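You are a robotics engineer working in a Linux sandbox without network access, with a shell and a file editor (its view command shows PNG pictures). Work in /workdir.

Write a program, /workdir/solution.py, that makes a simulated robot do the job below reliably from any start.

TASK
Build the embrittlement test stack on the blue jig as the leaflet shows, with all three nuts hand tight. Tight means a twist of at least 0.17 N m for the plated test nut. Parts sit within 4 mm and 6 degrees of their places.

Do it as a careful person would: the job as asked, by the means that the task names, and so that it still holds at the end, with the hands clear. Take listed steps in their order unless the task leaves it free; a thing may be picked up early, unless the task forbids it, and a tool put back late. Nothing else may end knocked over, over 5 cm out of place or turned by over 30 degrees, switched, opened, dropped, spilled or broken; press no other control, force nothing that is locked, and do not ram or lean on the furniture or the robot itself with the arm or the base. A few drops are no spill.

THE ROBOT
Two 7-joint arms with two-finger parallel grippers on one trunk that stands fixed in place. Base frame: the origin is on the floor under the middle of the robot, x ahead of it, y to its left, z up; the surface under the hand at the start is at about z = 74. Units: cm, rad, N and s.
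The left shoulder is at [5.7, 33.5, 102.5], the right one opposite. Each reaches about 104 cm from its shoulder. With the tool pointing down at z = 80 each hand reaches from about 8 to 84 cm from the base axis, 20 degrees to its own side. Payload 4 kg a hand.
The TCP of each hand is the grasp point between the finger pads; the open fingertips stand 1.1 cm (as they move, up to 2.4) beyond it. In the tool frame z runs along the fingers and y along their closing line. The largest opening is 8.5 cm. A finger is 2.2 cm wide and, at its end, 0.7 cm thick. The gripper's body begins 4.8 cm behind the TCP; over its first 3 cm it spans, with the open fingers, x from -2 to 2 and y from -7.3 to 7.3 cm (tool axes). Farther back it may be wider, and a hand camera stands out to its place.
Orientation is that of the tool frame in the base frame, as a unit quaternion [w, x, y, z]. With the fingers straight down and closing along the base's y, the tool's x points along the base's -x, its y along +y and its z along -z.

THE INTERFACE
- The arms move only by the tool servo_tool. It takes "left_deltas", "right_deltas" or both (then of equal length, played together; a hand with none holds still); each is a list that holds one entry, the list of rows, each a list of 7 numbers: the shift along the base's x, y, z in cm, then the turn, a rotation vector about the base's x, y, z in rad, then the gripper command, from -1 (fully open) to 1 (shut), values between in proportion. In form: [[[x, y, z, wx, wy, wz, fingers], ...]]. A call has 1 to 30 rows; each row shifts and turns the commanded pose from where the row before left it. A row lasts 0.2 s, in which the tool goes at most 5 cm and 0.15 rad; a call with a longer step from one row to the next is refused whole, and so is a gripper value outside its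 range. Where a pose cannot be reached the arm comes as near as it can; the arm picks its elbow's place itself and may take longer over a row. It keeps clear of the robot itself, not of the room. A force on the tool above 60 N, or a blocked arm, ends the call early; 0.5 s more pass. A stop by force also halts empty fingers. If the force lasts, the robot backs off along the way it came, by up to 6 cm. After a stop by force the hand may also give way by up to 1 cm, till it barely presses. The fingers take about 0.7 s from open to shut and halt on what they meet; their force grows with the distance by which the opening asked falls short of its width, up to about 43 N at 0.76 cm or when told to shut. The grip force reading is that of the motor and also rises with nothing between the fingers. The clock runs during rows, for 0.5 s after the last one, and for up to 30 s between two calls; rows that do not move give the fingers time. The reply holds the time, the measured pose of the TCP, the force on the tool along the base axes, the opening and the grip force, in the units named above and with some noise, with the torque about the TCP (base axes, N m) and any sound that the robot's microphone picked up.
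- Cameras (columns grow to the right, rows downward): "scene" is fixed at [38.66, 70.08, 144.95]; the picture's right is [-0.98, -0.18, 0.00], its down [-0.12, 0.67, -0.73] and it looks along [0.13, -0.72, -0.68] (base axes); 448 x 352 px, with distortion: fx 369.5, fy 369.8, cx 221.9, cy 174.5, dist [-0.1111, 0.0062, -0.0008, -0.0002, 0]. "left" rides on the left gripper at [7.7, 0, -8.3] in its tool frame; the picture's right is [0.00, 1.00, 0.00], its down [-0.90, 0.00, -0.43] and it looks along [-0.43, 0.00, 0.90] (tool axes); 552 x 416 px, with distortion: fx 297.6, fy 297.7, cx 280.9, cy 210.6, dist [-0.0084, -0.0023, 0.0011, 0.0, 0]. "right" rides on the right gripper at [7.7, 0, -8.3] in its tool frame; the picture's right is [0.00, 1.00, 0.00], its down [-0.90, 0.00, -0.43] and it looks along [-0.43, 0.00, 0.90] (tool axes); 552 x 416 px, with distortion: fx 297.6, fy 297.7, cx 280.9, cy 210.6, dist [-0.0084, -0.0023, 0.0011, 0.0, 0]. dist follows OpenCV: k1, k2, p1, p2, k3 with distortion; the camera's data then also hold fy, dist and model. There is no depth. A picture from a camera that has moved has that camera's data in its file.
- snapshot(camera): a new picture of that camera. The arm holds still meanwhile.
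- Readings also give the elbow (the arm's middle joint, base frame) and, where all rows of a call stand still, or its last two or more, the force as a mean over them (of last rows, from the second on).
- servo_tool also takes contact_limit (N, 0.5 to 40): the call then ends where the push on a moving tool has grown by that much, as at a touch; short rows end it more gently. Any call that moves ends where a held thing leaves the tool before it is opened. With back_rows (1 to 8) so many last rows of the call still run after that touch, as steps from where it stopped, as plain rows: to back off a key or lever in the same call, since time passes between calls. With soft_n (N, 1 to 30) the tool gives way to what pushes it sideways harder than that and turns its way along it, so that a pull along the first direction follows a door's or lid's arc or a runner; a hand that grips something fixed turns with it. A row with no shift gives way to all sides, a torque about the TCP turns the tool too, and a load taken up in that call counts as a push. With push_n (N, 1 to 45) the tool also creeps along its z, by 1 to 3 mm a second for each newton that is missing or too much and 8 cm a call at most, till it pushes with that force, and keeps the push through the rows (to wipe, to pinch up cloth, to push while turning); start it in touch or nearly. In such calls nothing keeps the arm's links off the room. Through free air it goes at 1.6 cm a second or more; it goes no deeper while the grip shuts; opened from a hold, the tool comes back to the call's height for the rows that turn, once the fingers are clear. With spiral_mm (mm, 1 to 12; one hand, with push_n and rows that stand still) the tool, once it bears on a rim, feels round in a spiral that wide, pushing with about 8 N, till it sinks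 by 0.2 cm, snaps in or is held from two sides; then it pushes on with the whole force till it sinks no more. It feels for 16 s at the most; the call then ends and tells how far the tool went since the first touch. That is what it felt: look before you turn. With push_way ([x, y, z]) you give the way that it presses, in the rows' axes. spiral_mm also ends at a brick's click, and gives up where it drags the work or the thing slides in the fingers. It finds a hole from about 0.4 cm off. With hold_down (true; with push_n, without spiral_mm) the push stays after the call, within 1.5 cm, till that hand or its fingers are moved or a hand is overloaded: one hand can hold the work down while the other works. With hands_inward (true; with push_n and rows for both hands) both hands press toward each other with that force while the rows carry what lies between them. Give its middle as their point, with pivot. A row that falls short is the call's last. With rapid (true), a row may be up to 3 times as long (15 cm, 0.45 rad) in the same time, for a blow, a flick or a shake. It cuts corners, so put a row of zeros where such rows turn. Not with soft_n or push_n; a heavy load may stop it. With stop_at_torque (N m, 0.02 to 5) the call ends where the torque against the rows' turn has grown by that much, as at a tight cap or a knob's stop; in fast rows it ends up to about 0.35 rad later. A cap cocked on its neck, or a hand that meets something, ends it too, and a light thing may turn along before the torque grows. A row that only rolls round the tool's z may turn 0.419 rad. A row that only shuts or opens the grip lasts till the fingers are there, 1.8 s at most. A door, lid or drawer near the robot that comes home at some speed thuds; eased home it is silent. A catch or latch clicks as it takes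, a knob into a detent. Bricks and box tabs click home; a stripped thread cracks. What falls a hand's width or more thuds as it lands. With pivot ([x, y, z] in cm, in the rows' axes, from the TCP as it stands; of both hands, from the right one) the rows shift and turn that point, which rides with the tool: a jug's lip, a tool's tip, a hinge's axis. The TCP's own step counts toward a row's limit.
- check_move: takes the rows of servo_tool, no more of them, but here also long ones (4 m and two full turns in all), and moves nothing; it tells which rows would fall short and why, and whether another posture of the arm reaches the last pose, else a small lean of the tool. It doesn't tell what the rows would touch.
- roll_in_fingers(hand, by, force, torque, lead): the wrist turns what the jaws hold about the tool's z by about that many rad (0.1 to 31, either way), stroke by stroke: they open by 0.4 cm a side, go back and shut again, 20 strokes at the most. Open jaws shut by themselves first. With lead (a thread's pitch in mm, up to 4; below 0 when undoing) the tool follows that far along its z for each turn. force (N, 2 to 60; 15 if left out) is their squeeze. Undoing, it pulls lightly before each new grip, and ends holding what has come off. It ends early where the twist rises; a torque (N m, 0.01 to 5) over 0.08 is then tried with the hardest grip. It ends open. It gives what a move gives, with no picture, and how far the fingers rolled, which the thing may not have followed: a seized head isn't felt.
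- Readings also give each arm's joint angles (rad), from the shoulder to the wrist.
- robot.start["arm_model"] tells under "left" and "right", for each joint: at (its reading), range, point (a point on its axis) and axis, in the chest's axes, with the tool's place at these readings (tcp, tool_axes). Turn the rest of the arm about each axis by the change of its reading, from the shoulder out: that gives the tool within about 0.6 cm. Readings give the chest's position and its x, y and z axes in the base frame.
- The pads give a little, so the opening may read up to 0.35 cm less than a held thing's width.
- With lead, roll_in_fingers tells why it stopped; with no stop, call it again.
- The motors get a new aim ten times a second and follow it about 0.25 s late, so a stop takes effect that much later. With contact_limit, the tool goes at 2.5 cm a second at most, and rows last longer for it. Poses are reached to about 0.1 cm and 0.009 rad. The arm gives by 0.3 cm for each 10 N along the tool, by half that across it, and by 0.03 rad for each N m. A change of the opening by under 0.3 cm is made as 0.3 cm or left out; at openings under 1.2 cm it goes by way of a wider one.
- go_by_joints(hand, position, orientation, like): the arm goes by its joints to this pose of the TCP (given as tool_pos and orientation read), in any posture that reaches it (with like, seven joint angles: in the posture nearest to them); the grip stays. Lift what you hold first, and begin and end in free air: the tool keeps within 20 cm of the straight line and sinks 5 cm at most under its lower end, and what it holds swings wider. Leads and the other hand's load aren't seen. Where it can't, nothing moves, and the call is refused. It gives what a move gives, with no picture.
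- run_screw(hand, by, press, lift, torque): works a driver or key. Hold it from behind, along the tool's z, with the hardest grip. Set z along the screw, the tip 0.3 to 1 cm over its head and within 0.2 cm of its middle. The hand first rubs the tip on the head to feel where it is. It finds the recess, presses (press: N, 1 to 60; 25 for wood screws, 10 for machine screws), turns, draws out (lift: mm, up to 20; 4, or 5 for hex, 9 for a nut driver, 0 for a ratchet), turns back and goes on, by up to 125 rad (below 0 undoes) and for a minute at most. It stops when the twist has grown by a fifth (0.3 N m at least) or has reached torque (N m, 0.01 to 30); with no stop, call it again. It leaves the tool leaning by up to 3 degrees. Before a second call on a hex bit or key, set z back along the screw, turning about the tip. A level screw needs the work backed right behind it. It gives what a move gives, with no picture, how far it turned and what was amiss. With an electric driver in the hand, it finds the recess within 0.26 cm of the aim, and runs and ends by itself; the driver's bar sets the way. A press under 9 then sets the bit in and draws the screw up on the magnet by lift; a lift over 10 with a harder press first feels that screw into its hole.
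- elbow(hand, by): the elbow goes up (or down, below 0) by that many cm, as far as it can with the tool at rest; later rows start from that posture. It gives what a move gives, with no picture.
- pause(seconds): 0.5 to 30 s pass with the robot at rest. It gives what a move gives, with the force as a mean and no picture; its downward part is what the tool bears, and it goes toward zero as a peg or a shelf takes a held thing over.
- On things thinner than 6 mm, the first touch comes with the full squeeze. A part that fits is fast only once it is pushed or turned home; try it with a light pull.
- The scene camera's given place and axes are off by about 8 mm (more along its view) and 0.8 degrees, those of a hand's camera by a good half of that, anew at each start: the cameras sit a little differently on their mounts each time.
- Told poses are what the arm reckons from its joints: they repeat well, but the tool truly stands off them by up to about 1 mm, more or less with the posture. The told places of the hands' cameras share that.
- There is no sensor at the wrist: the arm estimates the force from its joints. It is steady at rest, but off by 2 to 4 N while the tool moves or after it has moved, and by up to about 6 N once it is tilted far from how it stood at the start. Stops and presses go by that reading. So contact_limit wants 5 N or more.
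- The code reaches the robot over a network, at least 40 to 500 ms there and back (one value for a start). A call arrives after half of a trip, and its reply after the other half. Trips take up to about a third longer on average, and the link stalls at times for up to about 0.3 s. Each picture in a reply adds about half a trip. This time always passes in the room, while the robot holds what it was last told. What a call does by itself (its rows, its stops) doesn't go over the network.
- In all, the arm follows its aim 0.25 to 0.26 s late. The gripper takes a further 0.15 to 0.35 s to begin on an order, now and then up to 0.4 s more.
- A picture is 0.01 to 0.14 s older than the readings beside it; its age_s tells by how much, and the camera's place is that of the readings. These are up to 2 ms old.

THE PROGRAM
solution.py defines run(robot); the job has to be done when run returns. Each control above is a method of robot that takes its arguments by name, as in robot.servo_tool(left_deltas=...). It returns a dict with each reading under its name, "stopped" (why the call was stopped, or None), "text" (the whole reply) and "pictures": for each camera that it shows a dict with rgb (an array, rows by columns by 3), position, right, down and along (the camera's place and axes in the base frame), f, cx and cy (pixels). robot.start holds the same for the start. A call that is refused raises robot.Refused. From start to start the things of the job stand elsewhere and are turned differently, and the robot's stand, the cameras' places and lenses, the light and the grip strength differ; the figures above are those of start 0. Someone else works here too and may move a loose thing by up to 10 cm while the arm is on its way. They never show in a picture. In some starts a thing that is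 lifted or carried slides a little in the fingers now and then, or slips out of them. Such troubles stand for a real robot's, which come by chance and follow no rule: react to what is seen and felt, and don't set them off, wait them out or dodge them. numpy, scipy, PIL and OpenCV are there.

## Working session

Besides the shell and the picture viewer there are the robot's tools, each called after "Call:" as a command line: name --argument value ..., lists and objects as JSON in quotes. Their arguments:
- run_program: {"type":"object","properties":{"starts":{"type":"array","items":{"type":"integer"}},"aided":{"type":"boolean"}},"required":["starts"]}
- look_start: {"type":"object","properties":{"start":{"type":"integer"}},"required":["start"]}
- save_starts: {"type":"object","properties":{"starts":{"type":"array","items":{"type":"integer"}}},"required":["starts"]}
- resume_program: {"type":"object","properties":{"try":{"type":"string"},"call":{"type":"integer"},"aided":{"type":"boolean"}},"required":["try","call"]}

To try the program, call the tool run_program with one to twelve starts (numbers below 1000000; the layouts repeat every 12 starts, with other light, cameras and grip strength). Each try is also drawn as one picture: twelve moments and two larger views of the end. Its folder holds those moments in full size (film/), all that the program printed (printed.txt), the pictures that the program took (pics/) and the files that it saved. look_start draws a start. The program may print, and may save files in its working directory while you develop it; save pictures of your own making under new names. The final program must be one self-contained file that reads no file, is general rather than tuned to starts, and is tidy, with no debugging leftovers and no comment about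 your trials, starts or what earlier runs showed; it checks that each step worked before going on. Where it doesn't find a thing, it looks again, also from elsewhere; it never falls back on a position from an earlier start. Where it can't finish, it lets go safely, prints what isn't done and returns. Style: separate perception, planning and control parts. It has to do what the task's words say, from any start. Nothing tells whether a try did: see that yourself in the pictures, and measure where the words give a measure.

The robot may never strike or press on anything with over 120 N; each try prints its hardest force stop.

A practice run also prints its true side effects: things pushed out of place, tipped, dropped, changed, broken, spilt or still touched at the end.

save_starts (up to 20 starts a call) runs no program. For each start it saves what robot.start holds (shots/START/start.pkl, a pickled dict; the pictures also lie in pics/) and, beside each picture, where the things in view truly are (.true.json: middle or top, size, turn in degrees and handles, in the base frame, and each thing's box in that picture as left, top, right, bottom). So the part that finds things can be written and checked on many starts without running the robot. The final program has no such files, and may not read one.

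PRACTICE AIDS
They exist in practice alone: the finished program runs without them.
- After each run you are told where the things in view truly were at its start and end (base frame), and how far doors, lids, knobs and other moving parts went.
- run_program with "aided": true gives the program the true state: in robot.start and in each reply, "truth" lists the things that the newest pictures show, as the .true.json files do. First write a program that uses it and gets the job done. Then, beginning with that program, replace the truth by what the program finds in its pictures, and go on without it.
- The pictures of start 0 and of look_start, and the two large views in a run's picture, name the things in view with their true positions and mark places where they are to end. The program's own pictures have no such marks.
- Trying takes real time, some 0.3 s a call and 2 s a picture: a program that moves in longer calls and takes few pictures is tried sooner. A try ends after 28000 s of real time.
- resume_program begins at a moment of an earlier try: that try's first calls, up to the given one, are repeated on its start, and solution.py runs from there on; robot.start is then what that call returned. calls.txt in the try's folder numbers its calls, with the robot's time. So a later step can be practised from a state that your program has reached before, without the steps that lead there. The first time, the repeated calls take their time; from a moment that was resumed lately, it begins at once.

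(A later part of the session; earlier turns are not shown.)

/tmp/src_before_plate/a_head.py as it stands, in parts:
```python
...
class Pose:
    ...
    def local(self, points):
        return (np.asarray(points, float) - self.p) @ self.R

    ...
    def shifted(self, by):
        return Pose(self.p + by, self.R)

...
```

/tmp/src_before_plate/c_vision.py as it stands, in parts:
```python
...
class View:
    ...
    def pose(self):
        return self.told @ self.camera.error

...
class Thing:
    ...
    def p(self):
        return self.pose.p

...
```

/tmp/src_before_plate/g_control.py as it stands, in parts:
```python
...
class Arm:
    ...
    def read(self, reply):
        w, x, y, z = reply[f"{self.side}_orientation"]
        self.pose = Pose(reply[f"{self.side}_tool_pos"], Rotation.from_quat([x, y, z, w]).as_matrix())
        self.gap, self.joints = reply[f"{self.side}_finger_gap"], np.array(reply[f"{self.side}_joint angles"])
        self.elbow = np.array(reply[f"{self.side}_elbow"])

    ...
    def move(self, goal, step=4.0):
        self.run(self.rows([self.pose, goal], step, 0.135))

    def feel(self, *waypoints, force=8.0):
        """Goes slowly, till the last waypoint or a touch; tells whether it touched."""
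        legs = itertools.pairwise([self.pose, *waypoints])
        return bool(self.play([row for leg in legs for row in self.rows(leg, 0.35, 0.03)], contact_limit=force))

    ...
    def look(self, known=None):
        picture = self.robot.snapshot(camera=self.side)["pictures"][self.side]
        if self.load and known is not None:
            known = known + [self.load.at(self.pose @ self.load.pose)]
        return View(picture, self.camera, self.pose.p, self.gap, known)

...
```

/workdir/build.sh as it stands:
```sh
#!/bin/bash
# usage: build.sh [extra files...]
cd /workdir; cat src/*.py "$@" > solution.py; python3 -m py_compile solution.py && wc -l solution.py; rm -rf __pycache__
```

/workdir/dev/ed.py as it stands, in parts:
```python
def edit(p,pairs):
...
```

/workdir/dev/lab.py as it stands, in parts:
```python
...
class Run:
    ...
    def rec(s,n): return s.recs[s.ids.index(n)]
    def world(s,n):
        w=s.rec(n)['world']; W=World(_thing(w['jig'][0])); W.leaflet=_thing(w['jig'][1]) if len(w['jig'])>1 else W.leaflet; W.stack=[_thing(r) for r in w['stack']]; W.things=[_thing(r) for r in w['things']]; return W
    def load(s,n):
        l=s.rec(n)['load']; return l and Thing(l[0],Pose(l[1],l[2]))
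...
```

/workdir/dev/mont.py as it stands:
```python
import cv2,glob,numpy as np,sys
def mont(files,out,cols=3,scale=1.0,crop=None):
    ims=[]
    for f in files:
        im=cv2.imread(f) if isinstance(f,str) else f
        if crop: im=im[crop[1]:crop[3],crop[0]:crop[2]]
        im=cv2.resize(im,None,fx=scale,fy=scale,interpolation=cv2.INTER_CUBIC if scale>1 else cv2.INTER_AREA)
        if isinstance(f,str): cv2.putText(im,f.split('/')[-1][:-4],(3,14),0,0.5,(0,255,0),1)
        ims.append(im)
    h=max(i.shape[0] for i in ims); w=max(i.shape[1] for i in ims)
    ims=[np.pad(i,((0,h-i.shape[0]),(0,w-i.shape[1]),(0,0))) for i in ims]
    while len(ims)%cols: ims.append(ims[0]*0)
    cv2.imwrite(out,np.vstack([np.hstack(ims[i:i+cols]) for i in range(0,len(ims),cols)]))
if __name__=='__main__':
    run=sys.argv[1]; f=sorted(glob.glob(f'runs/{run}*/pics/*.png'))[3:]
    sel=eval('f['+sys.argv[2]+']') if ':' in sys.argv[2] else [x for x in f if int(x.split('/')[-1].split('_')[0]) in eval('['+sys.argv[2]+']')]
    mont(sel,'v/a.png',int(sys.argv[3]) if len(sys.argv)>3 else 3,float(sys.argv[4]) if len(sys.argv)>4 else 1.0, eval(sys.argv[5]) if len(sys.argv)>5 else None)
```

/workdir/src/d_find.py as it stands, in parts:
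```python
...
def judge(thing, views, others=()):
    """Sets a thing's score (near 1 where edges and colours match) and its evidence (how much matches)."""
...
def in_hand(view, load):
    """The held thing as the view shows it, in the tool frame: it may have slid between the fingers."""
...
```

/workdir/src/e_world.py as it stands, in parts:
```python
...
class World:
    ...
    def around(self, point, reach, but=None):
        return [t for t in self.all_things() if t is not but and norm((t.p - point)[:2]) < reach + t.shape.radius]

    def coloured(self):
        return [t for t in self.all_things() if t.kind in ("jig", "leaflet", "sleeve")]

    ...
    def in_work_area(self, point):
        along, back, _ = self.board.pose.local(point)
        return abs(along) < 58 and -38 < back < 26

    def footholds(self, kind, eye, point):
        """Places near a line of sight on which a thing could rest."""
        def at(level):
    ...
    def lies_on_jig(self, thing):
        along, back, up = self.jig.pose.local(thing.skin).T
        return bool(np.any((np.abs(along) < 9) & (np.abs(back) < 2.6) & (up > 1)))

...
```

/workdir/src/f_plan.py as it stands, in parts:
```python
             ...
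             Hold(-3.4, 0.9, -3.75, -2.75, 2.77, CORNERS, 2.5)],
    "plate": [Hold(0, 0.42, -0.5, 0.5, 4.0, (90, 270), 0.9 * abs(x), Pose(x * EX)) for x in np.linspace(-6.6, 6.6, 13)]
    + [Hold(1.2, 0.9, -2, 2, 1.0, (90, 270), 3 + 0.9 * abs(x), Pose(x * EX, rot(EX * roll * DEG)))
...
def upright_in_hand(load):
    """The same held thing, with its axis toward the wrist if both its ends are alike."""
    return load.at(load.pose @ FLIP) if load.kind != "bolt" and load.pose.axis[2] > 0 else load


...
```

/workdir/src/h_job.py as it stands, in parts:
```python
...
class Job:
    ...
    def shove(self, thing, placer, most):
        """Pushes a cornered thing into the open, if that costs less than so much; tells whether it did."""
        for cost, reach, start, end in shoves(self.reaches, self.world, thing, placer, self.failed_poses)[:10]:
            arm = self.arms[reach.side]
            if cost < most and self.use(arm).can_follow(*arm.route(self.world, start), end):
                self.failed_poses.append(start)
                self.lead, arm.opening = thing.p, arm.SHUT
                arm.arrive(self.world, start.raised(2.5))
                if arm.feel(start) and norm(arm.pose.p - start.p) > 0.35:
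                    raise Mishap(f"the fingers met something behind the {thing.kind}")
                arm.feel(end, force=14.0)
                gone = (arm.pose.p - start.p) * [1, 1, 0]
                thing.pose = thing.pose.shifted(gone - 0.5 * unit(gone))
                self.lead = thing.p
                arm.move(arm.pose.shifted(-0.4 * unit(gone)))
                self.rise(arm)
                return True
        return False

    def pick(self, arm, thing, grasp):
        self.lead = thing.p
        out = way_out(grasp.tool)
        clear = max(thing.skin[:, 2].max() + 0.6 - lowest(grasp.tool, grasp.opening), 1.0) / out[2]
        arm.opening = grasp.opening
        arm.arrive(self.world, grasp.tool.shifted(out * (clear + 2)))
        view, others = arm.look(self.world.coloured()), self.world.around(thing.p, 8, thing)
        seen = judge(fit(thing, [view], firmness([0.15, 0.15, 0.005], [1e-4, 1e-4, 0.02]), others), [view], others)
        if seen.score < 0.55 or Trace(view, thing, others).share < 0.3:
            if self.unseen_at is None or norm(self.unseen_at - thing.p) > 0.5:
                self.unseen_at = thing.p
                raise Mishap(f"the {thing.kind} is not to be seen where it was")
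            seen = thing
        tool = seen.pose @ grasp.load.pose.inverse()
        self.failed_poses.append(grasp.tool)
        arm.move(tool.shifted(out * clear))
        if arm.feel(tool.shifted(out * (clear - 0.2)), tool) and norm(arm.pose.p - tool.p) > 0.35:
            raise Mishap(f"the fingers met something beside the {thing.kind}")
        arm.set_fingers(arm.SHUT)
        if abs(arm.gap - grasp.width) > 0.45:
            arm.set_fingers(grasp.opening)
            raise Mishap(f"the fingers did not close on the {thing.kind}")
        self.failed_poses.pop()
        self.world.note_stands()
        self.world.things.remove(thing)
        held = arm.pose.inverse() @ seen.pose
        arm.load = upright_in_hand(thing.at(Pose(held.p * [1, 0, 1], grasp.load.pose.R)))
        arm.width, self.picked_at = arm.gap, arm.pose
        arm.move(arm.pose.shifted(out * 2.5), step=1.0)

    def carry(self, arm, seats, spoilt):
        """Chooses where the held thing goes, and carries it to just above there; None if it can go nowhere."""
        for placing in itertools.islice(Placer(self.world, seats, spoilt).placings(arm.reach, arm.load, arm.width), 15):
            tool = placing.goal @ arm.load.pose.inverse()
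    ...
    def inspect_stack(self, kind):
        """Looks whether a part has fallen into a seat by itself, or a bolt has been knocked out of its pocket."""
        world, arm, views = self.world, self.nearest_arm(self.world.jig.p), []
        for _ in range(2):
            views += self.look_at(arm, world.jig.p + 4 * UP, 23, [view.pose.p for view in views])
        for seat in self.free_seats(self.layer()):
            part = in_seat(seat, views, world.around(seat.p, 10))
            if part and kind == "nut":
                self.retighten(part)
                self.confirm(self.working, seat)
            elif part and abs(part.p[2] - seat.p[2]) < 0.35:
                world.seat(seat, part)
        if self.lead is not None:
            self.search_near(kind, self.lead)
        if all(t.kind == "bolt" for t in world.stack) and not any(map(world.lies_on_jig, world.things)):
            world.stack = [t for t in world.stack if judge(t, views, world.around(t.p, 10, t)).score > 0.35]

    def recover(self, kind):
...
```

```bash
cd /workdir && cat dev/debug.py dev/inject2.py dev/inject.py dev/ed.py dev/lg.sh; ls runs | tail -20; ls dev
```

```text
# ---------------- dev only ----------------
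import time as _time, pickle as _pickle
np.set_printoptions(precision=2,suppress=True,linewidth=220)
_LOG=open('log.txt','w'); _JL=open('joints.txt','w'); _T0=_time.time(); _S={'t':0,'n':0,'truth':[],'views':[]}
_KIND={'plated test bolt':'bolt','spacer sleeve':'sleeve','plated test nut':'nut','hardened washer':'washer','hardened plate':'plate','bolt jig':'jig'}
def _log(*a): print('[%d %4.0f %4.0f]'%(_S['n'],_S['t'],_time.time()-_T0),*a,file=_LOG,flush=True)
def _true(kind,p):
    c=[t for t in _S['truth'] if _KIND.get(t['name'])==kind]
    if not c: return ''
    t=min(c,key=lambda t:norm(t['centre']-p)); return 'err%s tilt %s yaw %s'%(p-t['centre'],t['tilt'],t['yaw'])
def _th(t): return '%s%s t%.0f y%.0f s%.2f e%.1f'%(t.kind,t.p,angle_between(t.pose.axis,UP)/DEG,t.pose.yaw/DEG,t.score,t.evidence)
class _Robot:
    def __init__(s,r): s.r=r; s.start=r.start; s.Refused=r.Refused
    def __getattr__(s,name):
        def f(**k):
            _S['n']+=1
            r=getattr(s.r,name)(**k)
            _S['t']=r.get('t',_S['t'])
            if r.get('truth'): _S['truth']=r['truth']
            opts={a:b for a,b in k.items() if not a.endswith('deltas')}
            side=k.get('hand') or ('left' if 'left_deltas' in k else 'right')
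            if name in('servo_tool','elbow','roll_in_fingers','go_by_joints'): print(_S['n'],side,name,*r[side+'_tool_pos'],*r[side+'_orientation'],*r[side+'_elbow'],*r[side+'_joint angles'],file=_JL,flush=True)
            if name=='check_move':
                if 'fall short' in r['text']: _log('   check',r['text'][:260])
            elif name!='snapshot' and (opts or r['stopped']):
                _log('   ',name,opts if name=='servo_tool' else (r.get('fingers rolled'),r[side+'_joint angles'] if name=='go_by_joints' else ''),r[side+'_tool_pos'],'gap',r[side+'_finger_gap'],'F',r[side+'_contact_force'],(r['stopped'] or '').replace('; the commanded pose is now the measured one','').replace('the force on the tool changed by as much as was asked; the commanded pose now lies on the row\'s line, as far along as the tool got','TOUCH')[:300],
                  {a:b for a,b in r.items() if 'spiral_mm' in k and not a.startswith(('left','right','chest')) and a not in('t','text','stopped','truth','pictures')} or '')
            return r
        return f
def _wrap(owner,name,after=None,before=None):
    g=owner[name] if isinstance(owner,dict) else getattr(owner,name)
    def f(*a,**k):
        if before: before(*a,**k)
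        try: r=g(*a,**k)
        except Mishap as e:
            if not getattr(e,'seen',0): e.seen=1; _log('MISHAP',name,e)
            raise
        if after: after(r,*a,**k)
        return r
    if isinstance(owner,dict): owner[name]=f
    else: setattr(owner,name,f)
def _look(v,arm,*a,**k):
    v.n=_S['n']
    _pickle.dump(dict(n=v.n,picture={a:b for a,b in v.picture.items() if a!='rgb'},side=arm.side,tcp=v.tool.p,gap=v.gap,error=(arm.camera.error.p,arm.camera.error.R),cast=arm.camera.cast,
        load=arm.load and (arm.load.kind,arm.load.p,arm.load.pose.R),truth=_S['truth'],
        world=_S['job'].world and {k:[(t.kind,t.p,t.pose.R,t.score,t.evidence) for t in ts] for k,ts in (('jig',[_S['job'].world.jig,_S['job'].world.leaflet]),('stack',_S['job'].world.stack),('things',_S['job'].world.things))}),open('views.pkl','ab'))
_wrap(Arm,'look',_look)
_G=globals()
_wrap(_G,'find_jig',lambda r,v:_log('find_jig',r and _th(r),r and _true('jig',r.p)))
_wrap(_G,'calibrate',lambda r,vs,*a,**k:_log('calibrate',len(vs),_th(r),_true('jig',r.p),'cam',vs[0].camera.error.p,rotvec(vs[0].camera.error.R)/DEG,'cast %.2f'%vs[0].camera.cast))
_wrap(_G,'find_leaflet',lambda r,g,v:_log('leaflet',r.p-g.p,rotvec(r.pose.R@g.pose.R.T)/DEG,r.score))
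_wrap(Job,'survey',lambda r,j:[_log('  found',_th(t)) for t in sorted(j.world.things,key=lambda t:t.kind)]+[_log('hull',len(j.world.hull.points))])
_wrap(Job,'examine',lambda r,j,p,*a,**k:_log('examine',p,a[:2],[v.n for v in r],[_th(t)+' '+_true(t.kind,t.p) for t in j.world.things if norm(t.p-p)<3 or len(a)>1 and t.kind==a[0]]))
_wrap(Job,'sweep',lambda r,j,arm,*a:_log('sweep',arm.side,a,[v.n for v in r]))
def _gr(r,j,t,pl):
    g,c=r
    if not g: return _log('NO GRASP',_th(t))
    arm=j.arms[g.reach.side]; l,y=arm.reach.angles(g.tool); s=arm.reach.wrist(g.tool)[2]
    _log('grasp',arm.side,_th(t),'tcp',g.tool.p,'lean %.0f spin %.0f open %.1f w %.1f slack %.1f'%(norm(l)/DEG,s/DEG,g.opening,g.width,arm.reach.slack(g.tool)),'seat' if can_seat(g.load) else 'DETOUR','cost %.1f'%c)
_wrap(Job,'shove',lambda r,j,t,*a:_log('SHOVE',r,_th(t),_true(t.kind,t.p)))
_wrap(Job,'choose_grasp',_gr)
_wrap(Job,'pick',lambda r,j,arm,t,g:_log('picked gap',arm.gap,'load',arm.load.p,_true(t.kind,arm.pose(arm.load.p))))
def _ih(r,v,load): _log('in_hand',v.n,'d',r.p-load.p,'rot',rotvec(r.pose.R@load.pose.R.T)/DEG,'s%.2f'%r.score,_true(r.kind,v.tool(r.p)))
_wrap(_G,'in_hand',_ih)
_wrap(_G,'common_shift',lambda r,ts,*a:_log('shift',r,_true('jig',ts[0].p+r)))
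_wrap(Job,'present',lambda r,j,arm,*a:r[0] and _log('present','seat' if r[0].seat else 'table',r[0].goal.p,'lean %.0f'%(norm(arm.reach.angles(arm.pose)[0])/DEG)))
_wrap(Job,'insert',lambda r,j,arm,g,v:_log('insert',r,'off',arm.pose(arm.load.p)-g.p,_true(arm.load.kind,g.p)))
_wrap(Job,'set_down',lambda r,j,arm,g,**k:_log('set_down',r))
_wrap(Job,'add_part'); _wrap(Job,'recover',None,lambda j,*a:_log('recover'))
_wrap(_G,'in_seat',lambda r,seat,vs,o:_log('in_seat',[v.n for v in vs],r and ('d',r.p-seat.p,'s%.2f'%r.score),_true(seat.kind,seat.p)))
_wrap(World,'find_fallen',lambda r,w,k,vs,*a:_log('find_fallen',k,[v.n for v in vs],[_th(t) for t in w.loose(k)]))
_wrap(Job,'put_back',None,lambda j,a:_log('put_back'))
_wrap(Job,'inspect_stack',lambda r,j,k:_log('inspected',[_th(t) for t in j.world.stack]))
_wrap(Job,'retighten',None,lambda j,n:_log('retighten',_th(n)))
_oinit=Job.__init__
def _init(j,r): _oinit(j,r); _S['job']=j
Job.__init__=_init
_run=run
def run(robot):
    cv2.setNumThreads(1)
    _run(_Robot(robot)); _log('end'); print('calls',_S['n'],'sim',_S['t'],'real %.0f cpu %.0f MB %.0f'%(_time.time()-_T0,_time.process_time(),__import__('resource').getrusage(0).ru_maxrss/1024))

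# ---- dev: repeated forced drops near the jig ----
_INJ={'n':Counter(),'f':None,'rng':None}
_ocarry=Job.carry
def _carry(j,arm,seats,spoilt):
    if _INJ['rng'] is None: _INJ['rng']=np.random.default_rng(int(abs(arm.robot.start['left_tool_pos'][0]*1000+arm.robot.start['right_tool_pos'][1]*77777))+INJ_SEED)
    L=j.layer()
    if seats and _INJ['n'][L.name]<INJ_COUNT.get(L.kind,0) and can_seat(arm.load):
        _INJ['n'][L.name]+=1; _INJ['f']=j.world.jig.p
    return _ocarry(j,arm,seats,spoilt)
Job.carry=_carry
_orun=Arm.run
def _arun(arm,rows):
    if _INJ['f'] is not None and arm.load:
        jig,_INJ['f']=_INJ['f'],None
        rows=[[x/2 for x in r[:6]]+r[6:] for r in rows for _ in range(2)] if 0 else rows
        P=arm.pose.p+np.cumsum(np.array(rows)[:,:3],0); near=np.nonzero(np.linalg.norm((P-jig)[:,:2],axis=1)<INJ_NEAR)[0]
        i=int(_INJ['rng'].choice(list(near)+[len(rows)]))+1; _log('INJECT',arm.load.kind,'row',i,'of',len(rows))
        load,arm.load=arm.load,None
        rows=(rows+arm.still(4)); o=1-2*(arm.gap+1.5)/OPEN; a=max(i-1,0)
        rows=rows[:a]+[r[:6]+[o] for r in rows[a:a+3]]+[[0.]*6+[o]]*2
        if len(rows)>25: arm.play(rows[:-25])
        arm.play(rows[-25:]); arm.play([[0,0,1.5,0,0,0,o]]*2+arm.still(4)); arm.lost_at=arm.pose(load.p)
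        arm.look(); _log('LANDED',[(t['centre'],t['tilt'],t['yaw']) for t in _S['truth'] if _KIND.get(t['name'])==load.kind],'jig',jig)
        raise Mishap(f'INJECTED drop of {load.kind}')
    return _orun(arm,rows)
Arm.run=_arun
INJ_SEED=1; INJ_COUNT={'plate':3}; INJ_NEAR=11

# ---- dev: forced drops ----
_INJ={'done':set(),'f':None,'rng':None}
_ocarry=Job.carry
def _carry(j,arm,seats,spoilt):
    if _INJ['rng'] is None: _INJ['rng']=np.random.default_rng(int(abs(arm.robot.start['left_tool_pos'][0]*1000+arm.robot.start['right_tool_pos'][1]*77777))+INJ_SEED)
    L=j.layer()
    if seats and L.name not in _INJ['done'] and L.kind in INJ_KINDS and can_seat(arm.load) and _INJ['rng'].random()<1/len(seats):
        _INJ['done'].add(L.name); _INJ['f']=_INJ['rng'].uniform(*INJ_RANGE.get(L.kind,(0.7,1.05)))
    return _ocarry(j,arm,seats,spoilt)
Job.carry=_carry
_orun=Arm.run
def _arun(arm,rows):
    if _INJ['f'] is not None and arm.load:
        f,_INJ['f']=_INJ['f'],None; i=min(int(f*len(rows)),len(rows)); _log('INJECT',arm.load.kind,'row',i,'of',len(rows))
        load,arm.load=arm.load,None
        rows=(rows+arm.still(3)); o=1-2*(arm.gap+1.5)/OPEN; a=max(i-2,0)
        rows=rows[:a]+[r[:6]+[o] for r in rows[a:a+3]]+[[0.]*6+[o]]*2
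        if len(rows)>25: arm.play(rows[:-25])
        arm.play(rows[-25:]); arm.play([[0,0,1.5,0,0,0,o]]*2+arm.still(4)); arm.lost_at=arm.pose(load.p)
        raise Mishap(f'INJECTED drop of {load.kind}')
    return _orun(arm,rows)
Arm.run=_arun
INJ_SEED=0; INJ_KINDS=('bolt','plate','sleeve','washer','nut'); INJ_RANGE={'plate':(0.3,1.05)}
def edit(p,pairs):
    s=open(p).read()
    for a,b in pairs:
        if isinstance(a,tuple):
            i=s.index(a[0]); j=s.index(a[1],i); s=s[:i]+b+s[j:]
        else:
            assert s.count(a)==1,(p,a,s.count(a)); s=s.replace(a,b)
    open(p,'w').write(s)
#!/bin/bash
# usage: lg.sh RUN  -> compact log
grep -v "  found\|calibrate\|go_by\|find_jig" /workdir/runs/$1*/log.txt | sed 's/servo_tool //; s/contact_limit/cl/; s/    */ /g; s/stopped in row//' | cut -c1-${2:-220}
013_start14
013_start15
013_start17
013_start19
013_start22
014_start12
015_start20
015_start23
015_start24
015_start25
015_start30
015_start33
016_start25
017_start33
018_start1
018_start11
018_start16
018_start18
018_start6
018_start8
base.py
debug.py
e1.py
e2.py
e3.py
e4.py
e5.py
e6.py
e7.py
ed.py
inject.py
inject2.py
lab.py
lg.sh
measure.py
mkstate.py
mont.py
only1.py
only4.py
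only5.py
p1.py
p2.py
p3.py
p4.py
p5.py
recal.py
state.py
t1.py
t10.py
t11.py
t12.py
t13.py
t14.py
t15.py
t16.py
t17.py
t18.py
t19.py
t2.py
t20.py
t21.py
t22.py
t23.py
t24.py
t25.py
t26.py
t27.py
t3.py
t4.py
t5.py
t6.py
t7.py
t8.py
t9.py
weigh.py
```

```bash
cd /workdir && cat > /tmp/e.py <<'EOF'
exec(open('dev/ed.py').read())
edit('src/f_plan.py',[("np.linspace(-6.6, 6.6, 13)","np.linspace(-3.3, 3.3, 7)")])
edit('src/h_job.py',[
("""        arm.move(arm.pose.shifted(out * 2.5), step=1.0)

""","""        arm.move(arm.pose.shifted(out * 2.5), step=1.0)
        if thing.kind == "plate" and abs(arm.load.p[0]) > 1.5:      # held off its middle, it may have swung
            arm.load = upright_in_hand(in_hand(arm.look(self.world.coloured()), arm.load))

"""),
("arm.feel(end, force=14.0)","arm.feel(end, force=14.0 if self.world.lies_on_jig(thing) else 22.0)"),
("""        if all(t.kind == "bolt" for t in world.stack) and not any(map(world.lies_on_jig, world.things)):
            world.stack = [t for t in world.stack if judge(t, views, world.around(t.p, 10, t)).score > 0.35]
""","""        if views and not any(map(world.lies_on_jig, world.things)):
            standing = [t for t in world.stack if judge(t, views, world.around(t.p, 10, t)).score > 0.35]
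            if all(t.kind == "bolt" for t in world.stack):
                world.stack = standing
            elif all(t.kind == "plate" for t in standing):
                world.stack = []
"""),
('''"""Looks whether a part has fallen into a seat by itself, or a bolt has been knocked out of its pocket."""''',
 '''"""Looks whether a part has fallen into a seat by itself, and whether the stack still stands."""'''),
])
edit('src/e_world.py',[
("""        along, back, _ = self.board.pose.local(point)
        return abs(along) < 58 and -38 < back < 26
""","""        along, back, _ = self.board.pose.local(point)
        behind, up, aside = self.leaflet.pose.local(point)
        hidden = abs(aside) < 22 and behind - up * 7.5 / 13 > -0.9
        return abs(along) < 58 and -38 < back < 26 and not hidden
"""),
])
EOF
python3 /tmp/e.py && ./build.sh && cat dev/lab.py
```

```text
2156 solution.py
import pickle,sys,glob,os
import numpy as np, cv2
np.set_printoptions(precision=2,suppress=True,linewidth=200)
sys.path.insert(0,'/workdir/dev')
from mont import mont
for f in sorted(glob.glob('/workdir/src/*.py')): exec(compile(open(f).read(),f,'exec'))
KIND={'plated test bolt':'bolt','spacer sleeve':'sleeve','plated test nut':'nut','hardened washer':'washer','hardened plate':'plate','bolt jig':'jig'}
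def _thing(r):
    t=Thing(r[0],Pose(r[1],r[2]),r[3]); t.evidence=r[4]; return t
class Run:
    def __init__(s,name):
        s.dir=glob.glob(f'/workdir/runs/{name}*')[0] if not os.path.isdir(f'/workdir/runs/{name}') else f'/workdir/runs/{name}'
        s.recs=[]; f=open(s.dir+'/views.pkl','rb')
        try:
            while 1: s.recs.append(pickle.load(f))
        except Exception: pass
        s.pics=sorted(glob.glob(s.dir+'/pics/*.png'),key=lambda p:int(os.path.basename(p).split('_')[0]))[3:]
        s.pics=s.pics[len(s.pics)-len(s.recs):] if len(s.pics)>len(s.recs) else s.pics
        snaps=[int(l.split()[0]) for l in open(s.dir+'/calls.txt') if 'snapshot' in l] if os.path.exists(s.dir+'/calls.txt') else []
        s.ids=[r['n'] if 'n' in r else snaps[i] for i,r in enumerate(s.recs)]
    def rec(s,n): return s.recs[s.ids.index(n)]
    def world(s,n):
        w=s.rec(n)['world']; W=World(_thing(w['jig'][0])); W.leaflet=_thing(w['jig'][1]) if len(w['jig'])>1 else W.leaflet; W.stack=[_thing(r) for r in w['stack']]; W.things=[_thing(r) for r in w['things']]; return W
    def load(s,n):
        l=s.rec(n)['load']; return l and Thing(l[0],Pose(l[1],l[2]))
    def view(s,n,cam=None,W=None):
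        r=s.rec(n); pic=dict(r['picture']); pic['rgb']=cv2.imread(s.pics[s.ids.index(n)])[...,::-1]
        if cam is None:
            last=[q for q in s.recs if q['side']==r['side']][-1]
            cam=Camera(); cam.error=Pose(*last['error']); cam.cast=last['cast']
        W=W or (r['world'] and s.world(n)); v=View(pic,cam,r['tcp'],r['gap'],W.coloured() if W else None)
        if r['load']: l=s.load(n); v.known.append(l.at(v.tool@l.pose))
        v.n=n; return v
    def truth(s,n):
        out=[]
        for t in s.rec(n)['truth']:
            if t['name'] in KIND:
                th=Thing(KIND[t['name']],Pose(t['centre'],rot(UP*t['yaw']*DEG))); th.tilt=t['tilt']; th.yawdeg=t['yaw']; out.append(th)
        return out
def th(t): return '%s%s t%.0f y%.0f s%.2f e%.1f'%(t.kind,t.p,angle_between(t.pose.axis,UP)/DEG,t.pose.yaw/DEG,t.score,t.evidence)
def draw(view,things,s=3,crop=None,others=(),at=None,dots=True):
    im=cv2.resize(view.rgb[...,::-1],None,fx=s,fy=s,interpolation=cv2.INTER_CUBIC)
    for i,t in enumerate(things if dots else []):
        tr=Trace(view,t,[o for o in others if o is not t])
        for u in tr.uv: cv2.circle(im,tuple(int(round(x*16)) for x in (u+.5)*s-.5),14,[(0,0,255),(0,255,0),(255,0,255),(0,255,255)][i%4],-1,cv2.LINE_AA,4)
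    if crop:
        c=np.clip((view.project(things[0].p if at is None else at)).astype(int),crop,view.size-crop)*s; w=crop*s
        im=im[c[1]-w:c[1]+w,c[0]-w:c[0]+w]
    return im
def start_of(n): return pickle.load(open(f'/workdir/shots/{n%12}/start.pkl','rb'))
def full_world(r,n):
    W=r.world(n); first=[i for i in r.ids if r.rec(i)['world'] and r.rec(i)['world']['things']][0]
    for t in r.world(first).things:
        if t.kind in World.STANDS and abs(t.skin[:,2].min()-W.table-1.8)<0.25 and not any(o.kind==t.kind and norm(o.p-t.p)<0.5 for o in W.things): W.stands.append(Thing(World.STANDS[t.kind],t.pose))
    return W
def reaches(n): s=start_of(n); return [Reach(s,side) for side in SIDES]
def gs(g,p):
    l,y=g.reach.angles(g.tool); return '%s tcp%s lean %.0f spin %.0f open %.1f load %s %s'%(g.reach.side,g.tool.p,norm(l)/DEG,g.reach.wrist(g.tool)[2]/DEG,g.opening,g.load.p,'seat' if p.seat else 'table')
```

```bash
cd /workdir/dev && cat > t28.py <<'EOF'
from lab import *
for name in ['013_start14','013_start15','013_start17','013_start19','013_start22','015_start20','015_start23','018_start1','018_start6','018_start8']:
    r=Run(name); first=[i for i in r.ids if r.rec(i)['world'] and r.rec(i)['world']['things']][0]
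    W=r.world(first)
    out=[]
    for t in W.things:
        b,u,a=W.leaflet.pose.local(t.p); out.append((b-u*7.5/13,t.kind,W.in_work_area(t.p),round(t.score,2)))
    print(name,len(W.things),[(round(o[0],1),*o[1:]) for o in sorted(out,reverse=True)[:3]])
EOF
python3 t28.py; cd ..; ./build.sh dev/debug.py
```

```text
013_start14 17 [(np.float64(-6.2), 'sleeve', True, np.float64(0.92)), (np.float64(-10.2), 'nut', True, np.float64(0.71)), (np.float64(-10.9), 'sleeve', True, np.float64(1.04))]
013_start15 18 [(np.float64(0.2), 'bolt', True, np.float64(1.03)), (np.float64(-6.6), 'sleeve', True, np.float64(0.96)), (np.float64(-10.3), 'nut', True, np.float64(0.93))]
013_start17 17 [(np.float64(-5.9), 'bolt', True, np.float64(1.05)), (np.float64(-6.5), 'sleeve', True, np.float64(1.13)), (np.float64(-6.7), 'nut', True, np.float64(0.93))]
013_start19 18 [(np.float64(2.1), 'bolt', False, np.float64(0.63)), (np.float64(-4.7), 'sleeve', True, np.float64(1.13)), (np.float64(-7.3), 'sleeve', True, np.float64(1.13))]
013_start22 17 [(np.float64(-5.8), 'nut', True, np.float64(0.61)), (np.float64(-6.0), 'bolt', True, np.float64(1.01)), (np.float64(-7.7), 'bolt', True, np.float64(1.15))]
015_start20 19 [(np.float64(1.5), 'plate', False, np.float64(0.62)), (np.float64(-4.8), 'nut', True, np.float64(0.72)), (np.float64(-8.7), 'bolt', True, np.float64(0.94))]
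015_start23 17 [(np.float64(-8.2), 'bolt', True, np.float64(0.88)), (np.float64(-9.7), 'nut', True, np.float64(0.83)), (np.float64(-11.1), 'nut', True, np.float64(0.85))]
018_start1 19 [(np.float64(5.1), 'nut', True, np.float64(0.96)), (np.float64(1.5), 'plate', False, np.float64(0.67)), (np.float64(-8.1), 'sleeve', True, np.float64(1.03))]
018_start6 17 [(np.float64(-8.6), 'nut', True, np.float64(0.91)), (np.float64(-10.2), 'sleeve', True, np.float64(0.94)), (np.float64(-10.5), 'nut', True, np.float64(0.77))]
018_start8 18 [(np.float64(-4.8), 'nut', True, np.float64(0.83)), (np.float64(-5.0), 'nut', True, np.float64(0.79)), (np.float64(-8.5), 'bolt', True, np.float64(0.98))]
2239 solution.py
```

```bash
cd /workdir && sed -i 's/hidden = abs(aside) < 22 and/hidden = abs(aside) < 20.5 and/' src/e_world.py && ./build.sh dev/debug.py
```

```text
2239 solution.py
```

Call:
run_program --starts '[100,101,102,103,104,105]'

```text
start 100: the program ran to its end; ended at 1303 s after 394 calls; force stops 0; side effects: none; picture: runs/019_start100/film.png
truly, at the start (base frame, cm): hardened plate middle [69.5, 5.0, 76.3], turned -90.0 degrees; hardened plate middle [69.5, -15.0, 76.3], turned -90.0 degrees; plated test bolt middle [75.6, -2.0, 78.7], turned 157.0 degrees; spacer sleeve middle [63.5, 8.4, 76.2], turned -9.0 degrees; hardened washer middle [58.0, -20.5, 76.0], turned -90.0 degrees; plated test bolt middle [70.4, 23.6, 78.7], turned 76.0 degrees; spacer sleeve middle [77.0, 7.2, 76.2], turned 53.0 degrees; hardened washer middle [58.0, -27.0, 76.0], turned -90.0 degrees; plated test bolt middle [65.2, 25.2, 78.7], turned 121.0 degrees; spacer sleeve middle [76.3, 19.1, 76.2], turned 122.0 degrees; hardened washer middle [58.0, -33.5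, 76.0], turned -90.0 degrees; plated test nut middle [77.2, -28.6, 75.7], turned -145.0 degrees; plated test nut middle [67.3, -42.1, 74.7], turned 38.0 degrees; plated test nut middle [67.9, -33.1, 75.7], turned 123.0 degrees; bolt jig middle [59.5, -5.0, 76.3], turned -90.0 degrees; blue t-shirt middle [66.2, 42.2, 78.4], its own corners (two of the hem, then the upper outer ends) [[67.0, 32.8, 74.3], [64.4, 43.2, 74.2], [79.1, 34.1, 75.2], [60.3, 35.3, 74.1]], the middle of its top edge [69.4, 53.2, 74.5], 12% lying open
truly, at the end (base frame, cm): hardened plate middle [59.5, -5.0, 78.3], turned -91.0 degrees; hardened plate middle [59.6, -5.0, 81.8], turned -90.0 degrees; plated test bolt middle [59.5, -10.5, 80.5], turned -94.0 degrees; hardened washer middle [59.5, -10.5, 82.5], turned -74.0 degrees; plated test bolt middle [59.5, 0.5, 80.5], turned 86.0 degrees; hardened washer middle [59.5, -5.0, 82.5], turned -73.0 degrees; plated test bolt middle [59.5, -5.0, 80.5], turned 88.0 degrees; hardened washer middle [59.6, 0.5, 82.5], turned -61.0 degrees; plated test nut middle [59.5, 0.5, 83.4], turned -34.0 degrees; plated test nut middle [59.5, -5.0, 83.4], turned 60.0 degrees; plated test nut middle [59.5, -10.5, 83.4], turned 176.0 degrees
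The stack is built and its three nuts are tight.
calls 394 sim 1302.8 real 2115 cpu 72 MB 543

start 101: the program ran to its end; ended at 1336 s after 447 calls; force stops 0; side effects: none; picture: runs/019_start101/film.png
truly, at the start (base frame, cm): hardened plate middle [69.5, 15.0, 76.3], turned -90.0 degrees; hardened plate middle [69.5, -5.0, 76.3], turned -90.0 degrees; plated test bolt middle [50.9, 8.6, 77.7], turned -72.0 degrees; spacer sleeve middle [76.4, 12.2, 76.2], turned -75.0 degrees; hardened washer middle [58.0, -10.5, 76.0], turned -90.0 degrees; plated test bolt middle [70.2, 44.0, 75.3], turned -2.0 degrees; spacer sleeve middle [60.5, 36.1, 76.2], turned 17.0 degrees; hardened washer middle [58.0, -17.0, 76.0], turned -90.0 degrees; plated test bolt middle [77.9, 40.5, 77.7], turned -132.0 degrees; spacer sleeve middle [61.2, 19.1, 76.2], turned -117.0 degrees; hardened washer middle [58.0, -23.5, 76.0], turned -90.0 degrees; plated test nut middle [76.1, -17.1, 75.7], turned 38.0 degrees; plated test nut middle [70.4, -18.7, 75.7], turned -109.0 degrees; plated test nut middle [48.8, -23.3, 74.7], turned -107.0 degrees; bolt jig middle [59.5, 5.0, 76.3], turned -90.0 degrees; blue t-shirt middle [66.3, 52.2, 78.3], its own corners (two of the hem, then the upper outer ends) [[67.0, 42.8, 74.3], [64.4, 53.2, 74.2], [79.2, 44.2, 75.2], [60.3, 45.3, 74.1]], the middle of its top edge [69.4, 63.2, 74.5], 12% lying open
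truly, at the end (base frame, cm): hardened plate middle [59.6, 5.0, 81.8], turned -90.0 degrees; hardened plate middle [59.5, 5.0, 78.3], turned -90.0 degrees; plated test bolt middle [59.5, 10.5, 80.5], turned -94.0 degrees; spacer sleeve middle [59.5, -0.5, 80.0], turned -90.0 degrees; hardened washer middle [59.5, 10.5, 82.5], turned -76.0 degrees; plated test bolt middle [59.5, -0.5, 80.5], turned -91.0 degrees; spacer sleeve middle [59.5, 5.0, 80.0], turned -13.0 degrees; hardened washer middle [59.5, -0.5, 82.5], turned -74.0 degrees; plated test bolt middle [59.5, 5.0, 80.5], turned -154.0 degrees; spacer sleeve middle [59.5, 10.6, 80.0], turned 105.0 degrees; hardened washer middle [59.5, 5.0, 82.5], turned -60.0 degrees; plated test nut middle [59.5, 10.5, 83.4], turned -153.0 degrees; plated test nut middle [59.5, -0.5, 83.4], turned -62.0 degrees; plated test nut middle [59.5, 5.0, 83.4], turned -104.0 degrees
Trying anew: the nut is not to be seen where it was
The stack is built and its three nuts are tight.
calls 447 sim 1335.9 real 2227 cpu 136 MB 536

start 102: the program ran to its end; ended at 1261 s after 369 calls; force stops 0; side effects: none; picture: runs/019_start102/film.png
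truly, at the start (base frame, cm): hardened plate middle [64.5, 15.0, 76.3], turned -90.0 degrees; hardened plate middle [64.5, -5.0, 76.3], turned -90.0 degrees; plated test bolt middle [58.9, 20.6, 78.7], turned 1.0 degrees; spacer sleeve middle [39.9, 35.5, 75.2], turned -47.0 degrees; hardened washer middle [53.0, -10.5, 76.0], turned -90.0 degrees; plated test bolt middle [60.3, 27.7, 78.7], turned 144.0 degrees; spacer sleeve middle [71.0, 19.2, 76.2], turned -42.0 degrees; hardened washer middle [53.0, -17.0, 76.0], turned -90.0 degrees; plated test bolt middle [72.3, 35.2, 78.7], turned 65.0 degrees; spacer sleeve middle [58.2, 35.7, 76.2], turned -161.0 degrees; hardened washer middle [53.0, -23.5, 76.0], turned -90.0 degrees; plated test nut middle [69.3, -29.6, 75.2], turned -176.0 degrees; plated test nut middle [71.7, -12.5, 75.7], turned -63.0 degrees; plated test nut middle [46.3, 1.5, 74.7], turned 6.0 degrees; blue t-shirt middle [61.2, 52.2, 78.4], its own corners (two of the hem, then the upper outer ends) [[62.0, 42.8, 74.3], [59.4, 53.2, 74.2], [74.1, 44.1, 75.2], [55.3, 45.3, 74.1]], the middle of its top edge [64.4, 63.2, 74.5], 12% lying open; bolt jig middle [54.5, 5.0, 76.3], turned -90.0 degrees
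truly, at the end (base frame, cm): hardened plate middle [54.6, 5.0, 81.8], turned -90.0 degrees; hardened plate middle [54.5, 5.1, 78.3], turned -90.0 degrees; hardened washer middle [54.5, -0.5, 82.5], turned -89.0 degrees; plated test bolt middle [54.5, 5.0, 80.5], turned 147.0 degrees; hardened washer middle [54.5, 10.5, 82.5], turned -76.0 degrees; plated test bolt middle [54.5, -0.5, 80.5], turned 26.0 degrees; spacer sleeve middle [54.5, -0.5, 80.0], turned 154.0 degrees; hardened washer middle [54.5, 5.1, 82.5], turned -62.0 degrees; plated test nut middle [54.5, -0.5, 83.4], turned 176.0 degrees; plated test nut middle [54.5, 10.5, 83.4], turned -49.0 degrees; plated test nut middle [54.5, 5.0, 83.4], turned 16.0 degrees; yellow duster middle [56.7, -43.9, 75.8], its own corners [[60.4, -36.7, 74.1], [64.5, -48.1, 74.1], [59.3, -51.4, 75.6], [48.5, -44.9, 74.1]], 23% lying open; blue t-shirt middle [61.2, 52.2, 78.4], its own corners (two of the hem, then the upper outer ends) [[62.0, 42.8, 74.3], [59.4, 53.2, 74.2], [74.1, 44.1, 75.2], [55.3, 45.3, 74.1]], the middle of its top edge [64.4, 63.2, 74.5], 12% lying open
The stack is built and its three nuts are tight.
calls 369 sim 1260.7 real 2039 cpu 77 MB 542

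start 103: the program ran to its end; ended at 1382 s after 494 calls; force stops 0; side effects: none; picture: runs/019_start103/film.png
truly, at the start (base frame, cm): hardened plate middle [69.5, 20.0, 76.3], turned -90.0 degrees; hardened plate middle [69.5, 0.0, 76.3], turned -90.0 degrees; plated test bolt middle [63.2, 25.0, 78.7], turned -117.0 degrees; spacer sleeve middle [69.7, 33.4, 76.2], turned -76.0 degrees; hardened washer middle [58.0, -5.5, 76.0], turned -90.0 degrees; plated test bolt middle [44.2, 44.4, 77.7], turned 120.0 degrees; spacer sleeve middle [78.3, 34.2, 76.2], turned -144.0 degrees; hardened washer middle [58.0, -12.0, 76.0], turned -90.0 degrees; plated test bolt middle [72.9, 46.0, 77.7], turned -32.0 degrees; spacer sleeve middle [75.7, 21.3, 76.2], turned 43.0 degrees; hardened washer middle [58.0, -18.5, 76.0], turned -90.0 degrees; plated test nut middle [74.8, -18.2, 75.7], turned -90.0 degrees; plated test nut middle [56.2, -24.6, 74.7], turned 11.0 degrees; plated test nut middle [70.5, -24.4, 75.2], turned -7.0 degrees; bolt jig middle [59.5, 10.0, 76.3], turned -90.0 degrees; beige kit board middle [66.5, 10.0, 75.0], turned -90.0 degrees
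truly, at the end (base frame, cm): hardened plate middle [59.5, 10.0, 81.8], turned -90.0 degrees; hardened plate middle [59.6, 10.0, 78.3], turned -90.0 degrees; plated test bolt middle [59.5, 4.5, 80.5], turned -153.0 degrees; hardened washer middle [51.3, 1.0, 74.2], turned -38.0 degrees; plated test bolt middle [59.5, 15.5, 80.5], turned 89.0 degrees; spacer sleeve middle [59.4, 4.5, 80.0], turned -177.0 degrees; hardened washer middle [59.5, 15.5, 82.5], turned -66.0 degrees; plated test bolt middle [59.5, 10.0, 80.5], turned -34.0 degrees; hardened washer middle [59.5, 10.0, 82.5], turned -72.0 degrees; plated test nut middle [59.5, 10.0, 83.4], turned -43.0 degrees; plated test nut middle [59.5, 4.5, 83.4], turned 149.0 degrees; plated test nut middle [59.5, 15.5, 83.4], turned -19.0 degrees
Trying anew: the nut slipped out of the left hand
Trying anew: the left arm fell short
The stack is built and its three nuts are tight.
calls 494 sim 1382.4 real 2194 cpu 80 MB 532

start 104: the program ran to its end; ended at 1189 s after 375 calls; force stops 0; side effects: none; picture: runs/019_start104/film.png
truly, at the start (base frame, cm): hardened plate middle [69.5, 15.0, 76.3], turned -90.0 degrees; hardened plate middle [69.5, -5.0, 76.3], turned -90.0 degrees; plated test bolt middle [78.1, 34.4, 78.7], turned 167.0 degrees; spacer sleeve middle [50.6, 2.8, 75.2], turned 124.0 degrees; hardened washer middle [58.0, -10.5, 76.0], turned -90.0 degrees; plated test bolt middle [64.2, 36.2, 78.7], turned 148.0 degrees; spacer sleeve middle [62.6, 18.9, 76.2], turned -77.0 degrees; hardened washer middle [58.0, -17.0, 76.0], turned -90.0 degrees; plated test bolt middle [77.3, 23.9, 78.7], turned 23.0 degrees; spacer sleeve middle [39.3, 32.4, 75.2], turned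 -25.0 degrees; hardened washer middle [58.0, -23.5, 76.0], turned -90.0 degrees; plated test nut middle [56.4, -29.8, 74.7], turned -122.0 degrees; plated test nut middle [63.3, -30.2, 74.7], turned 51.0 degrees; plated test nut middle [78.3, -24.7, 75.7], turned -26.0 degrees; bolt jig middle [59.5, 5.0, 76.3], turned -90.0 degrees; beige kit board middle [66.5, 5.0, 75.0], turned -90.0 degrees
truly, at the end (base frame, cm): hardened plate middle [59.6, 5.0, 78.3], turned -90.0 degrees; hardened plate middle [59.6, 5.0, 81.8], turned -90.0 degrees; plated test bolt middle [59.5, -0.5, 80.5], turned 146.0 degrees; spacer sleeve middle [59.5, 5.0, 80.0], turned 140.0 degrees; hardened washer middle [59.5, 10.5, 82.5], turned -75.0 degrees; plated test bolt middle [59.5, 10.5, 80.5], turned 146.0 degrees; spacer sleeve middle [59.5, 10.5, 80.0], turned 178.0 degrees; hardened washer middle [59.6, -0.5, 82.5], turned -73.0 degrees; plated test bolt middle [59.5, 5.0, 80.5], turned 28.0 degrees; spacer sleeve middle [59.5, -0.5, 80.0], turned 171.0 degrees; hardened washer middle [59.6, 5.0, 82.5], turned -59.0 degrees; plated test nut middle [59.5, -0.5, 83.4], turned -65.0 degrees; plated test nut middle [59.5, 5.0, 83.4], turned 137.0 degrees; plated test nut middle [59.5, 10.5, 83.4], turned 146.0 degrees
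Trying anew: the nut is not to be seen where it was
The stack is built and its three nuts are tight.
calls 375 sim 1188.5 real 1996 cpu 61 MB 524

start 105: the program ran to its end; ended at 1177 s after 376 calls; force stops 0; side effects: none; picture: runs/019_start105/film.png
truly, at the start (base frame, cm): hardened plate middle [64.5, 15.0, 76.3], turned -90.0 degrees; hardened plate middle [64.5, -5.0, 76.3], turned -90.0 degrees; plated test bolt middle [49.3, 42.4, 77.7], turned 97.0 degrees; spacer sleeve middle [69.7, 37.6, 76.2], turned 110.0 degrees; hardened washer middle [53.0, -10.5, 76.0], turned -90.0 degrees; plated test bolt middle [60.9, 32.4, 78.7], turned -64.0 degrees; spacer sleeve middle [53.0, 37.6, 76.2], turned 176.0 degrees; hardened washer middle [53.0, -17.0, 76.0], turned -90.0 degrees; plated test bolt middle [70.9, 18.2, 78.7], turned -46.0 degrees; spacer sleeve middle [75.2, 31.8, 75.8], turned -141.0 degrees; hardened washer middle [53.0, -23.5, 76.0], turned -90.0 degrees; plated test nut middle [70.3, -25.8, 75.7], turned -40.0 degrees; plated test nut middle [50.2, -29.6, 74.7], turned 117.0 degrees; plated test nut middle [64.5, -26.4, 75.7], turned -150.0 degrees; bolt jig middle [54.5, 5.0, 76.3], turned -90.0 degrees; blue t-shirt middle [61.3, 52.2, 78.4], its own corners (two of the hem, then the upper outer ends) [[62.0, 42.8, 74.3], [59.4, 53.2, 74.2], [74.1, 44.1, 75.2], [55.3, 45.3, 74.1]], the middle of its top edge [64.4, 63.2, 74.5], 12% lying open
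truly, at the end (base frame, cm): hardened plate middle [54.5, 4.9, 78.3], turned -90.0 degrees; hardened plate middle [54.6, 4.9, 81.8], turned -90.0 degrees; plated test bolt middle [54.5, -0.5, 80.5], turned 26.0 degrees; spacer sleeve middle [54.5, 10.5, 80.0], turned 35.0 degrees; hardened washer middle [54.5, 5.0, 82.5], turned -78.0 degrees; plated test bolt middle [54.5, 10.5, 80.5], turned -92.0 degrees; spacer sleeve middle [54.5, -0.6, 80.0], turned 117.0 degrees; hardened washer middle [54.5, 10.5, 82.5], turned -67.0 degrees; plated test bolt middle [54.5, 5.0, 80.5], turned -94.0 degrees; spacer sleeve middle [54.5, 5.0, 80.0], turned 73.0 degrees; hardened washer middle [54.5, -0.5, 82.5], turned -61.0 degrees; plated test nut middle [54.5, -0.5, 83.4], turned -3.0 degrees; plated test nut middle [54.5, 5.0, 83.4], turned -164.0 degrees; plated test nut middle [54.5, 10.5, 83.4], turned -108.0 degrees; yellow duster middle [56.7, -43.9, 75.8], its own corners [[60.4, -36.7, 74.1], [64.5, -48.1, 74.1], [59.3, -51.4, 75.6], [48.5, -44.9, 74.1]], 23% lying open; blue t-shirt middle [61.3, 52.2, 78.4], its own corners (two of the hem, then the upper outer ends) [[62.0, 42.8, 74.3], [59.4, 53.2, 74.2], [74.1, 44.1, 75.2], [55.3, 45.3, 74.1]], the middle of its top edge [64.4, 63.2, 74.5], 12% lying open
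The stack is built and its three nuts are tight.
calls 376 sim 1176.5 real 2070 cpu 74 MB 536
```

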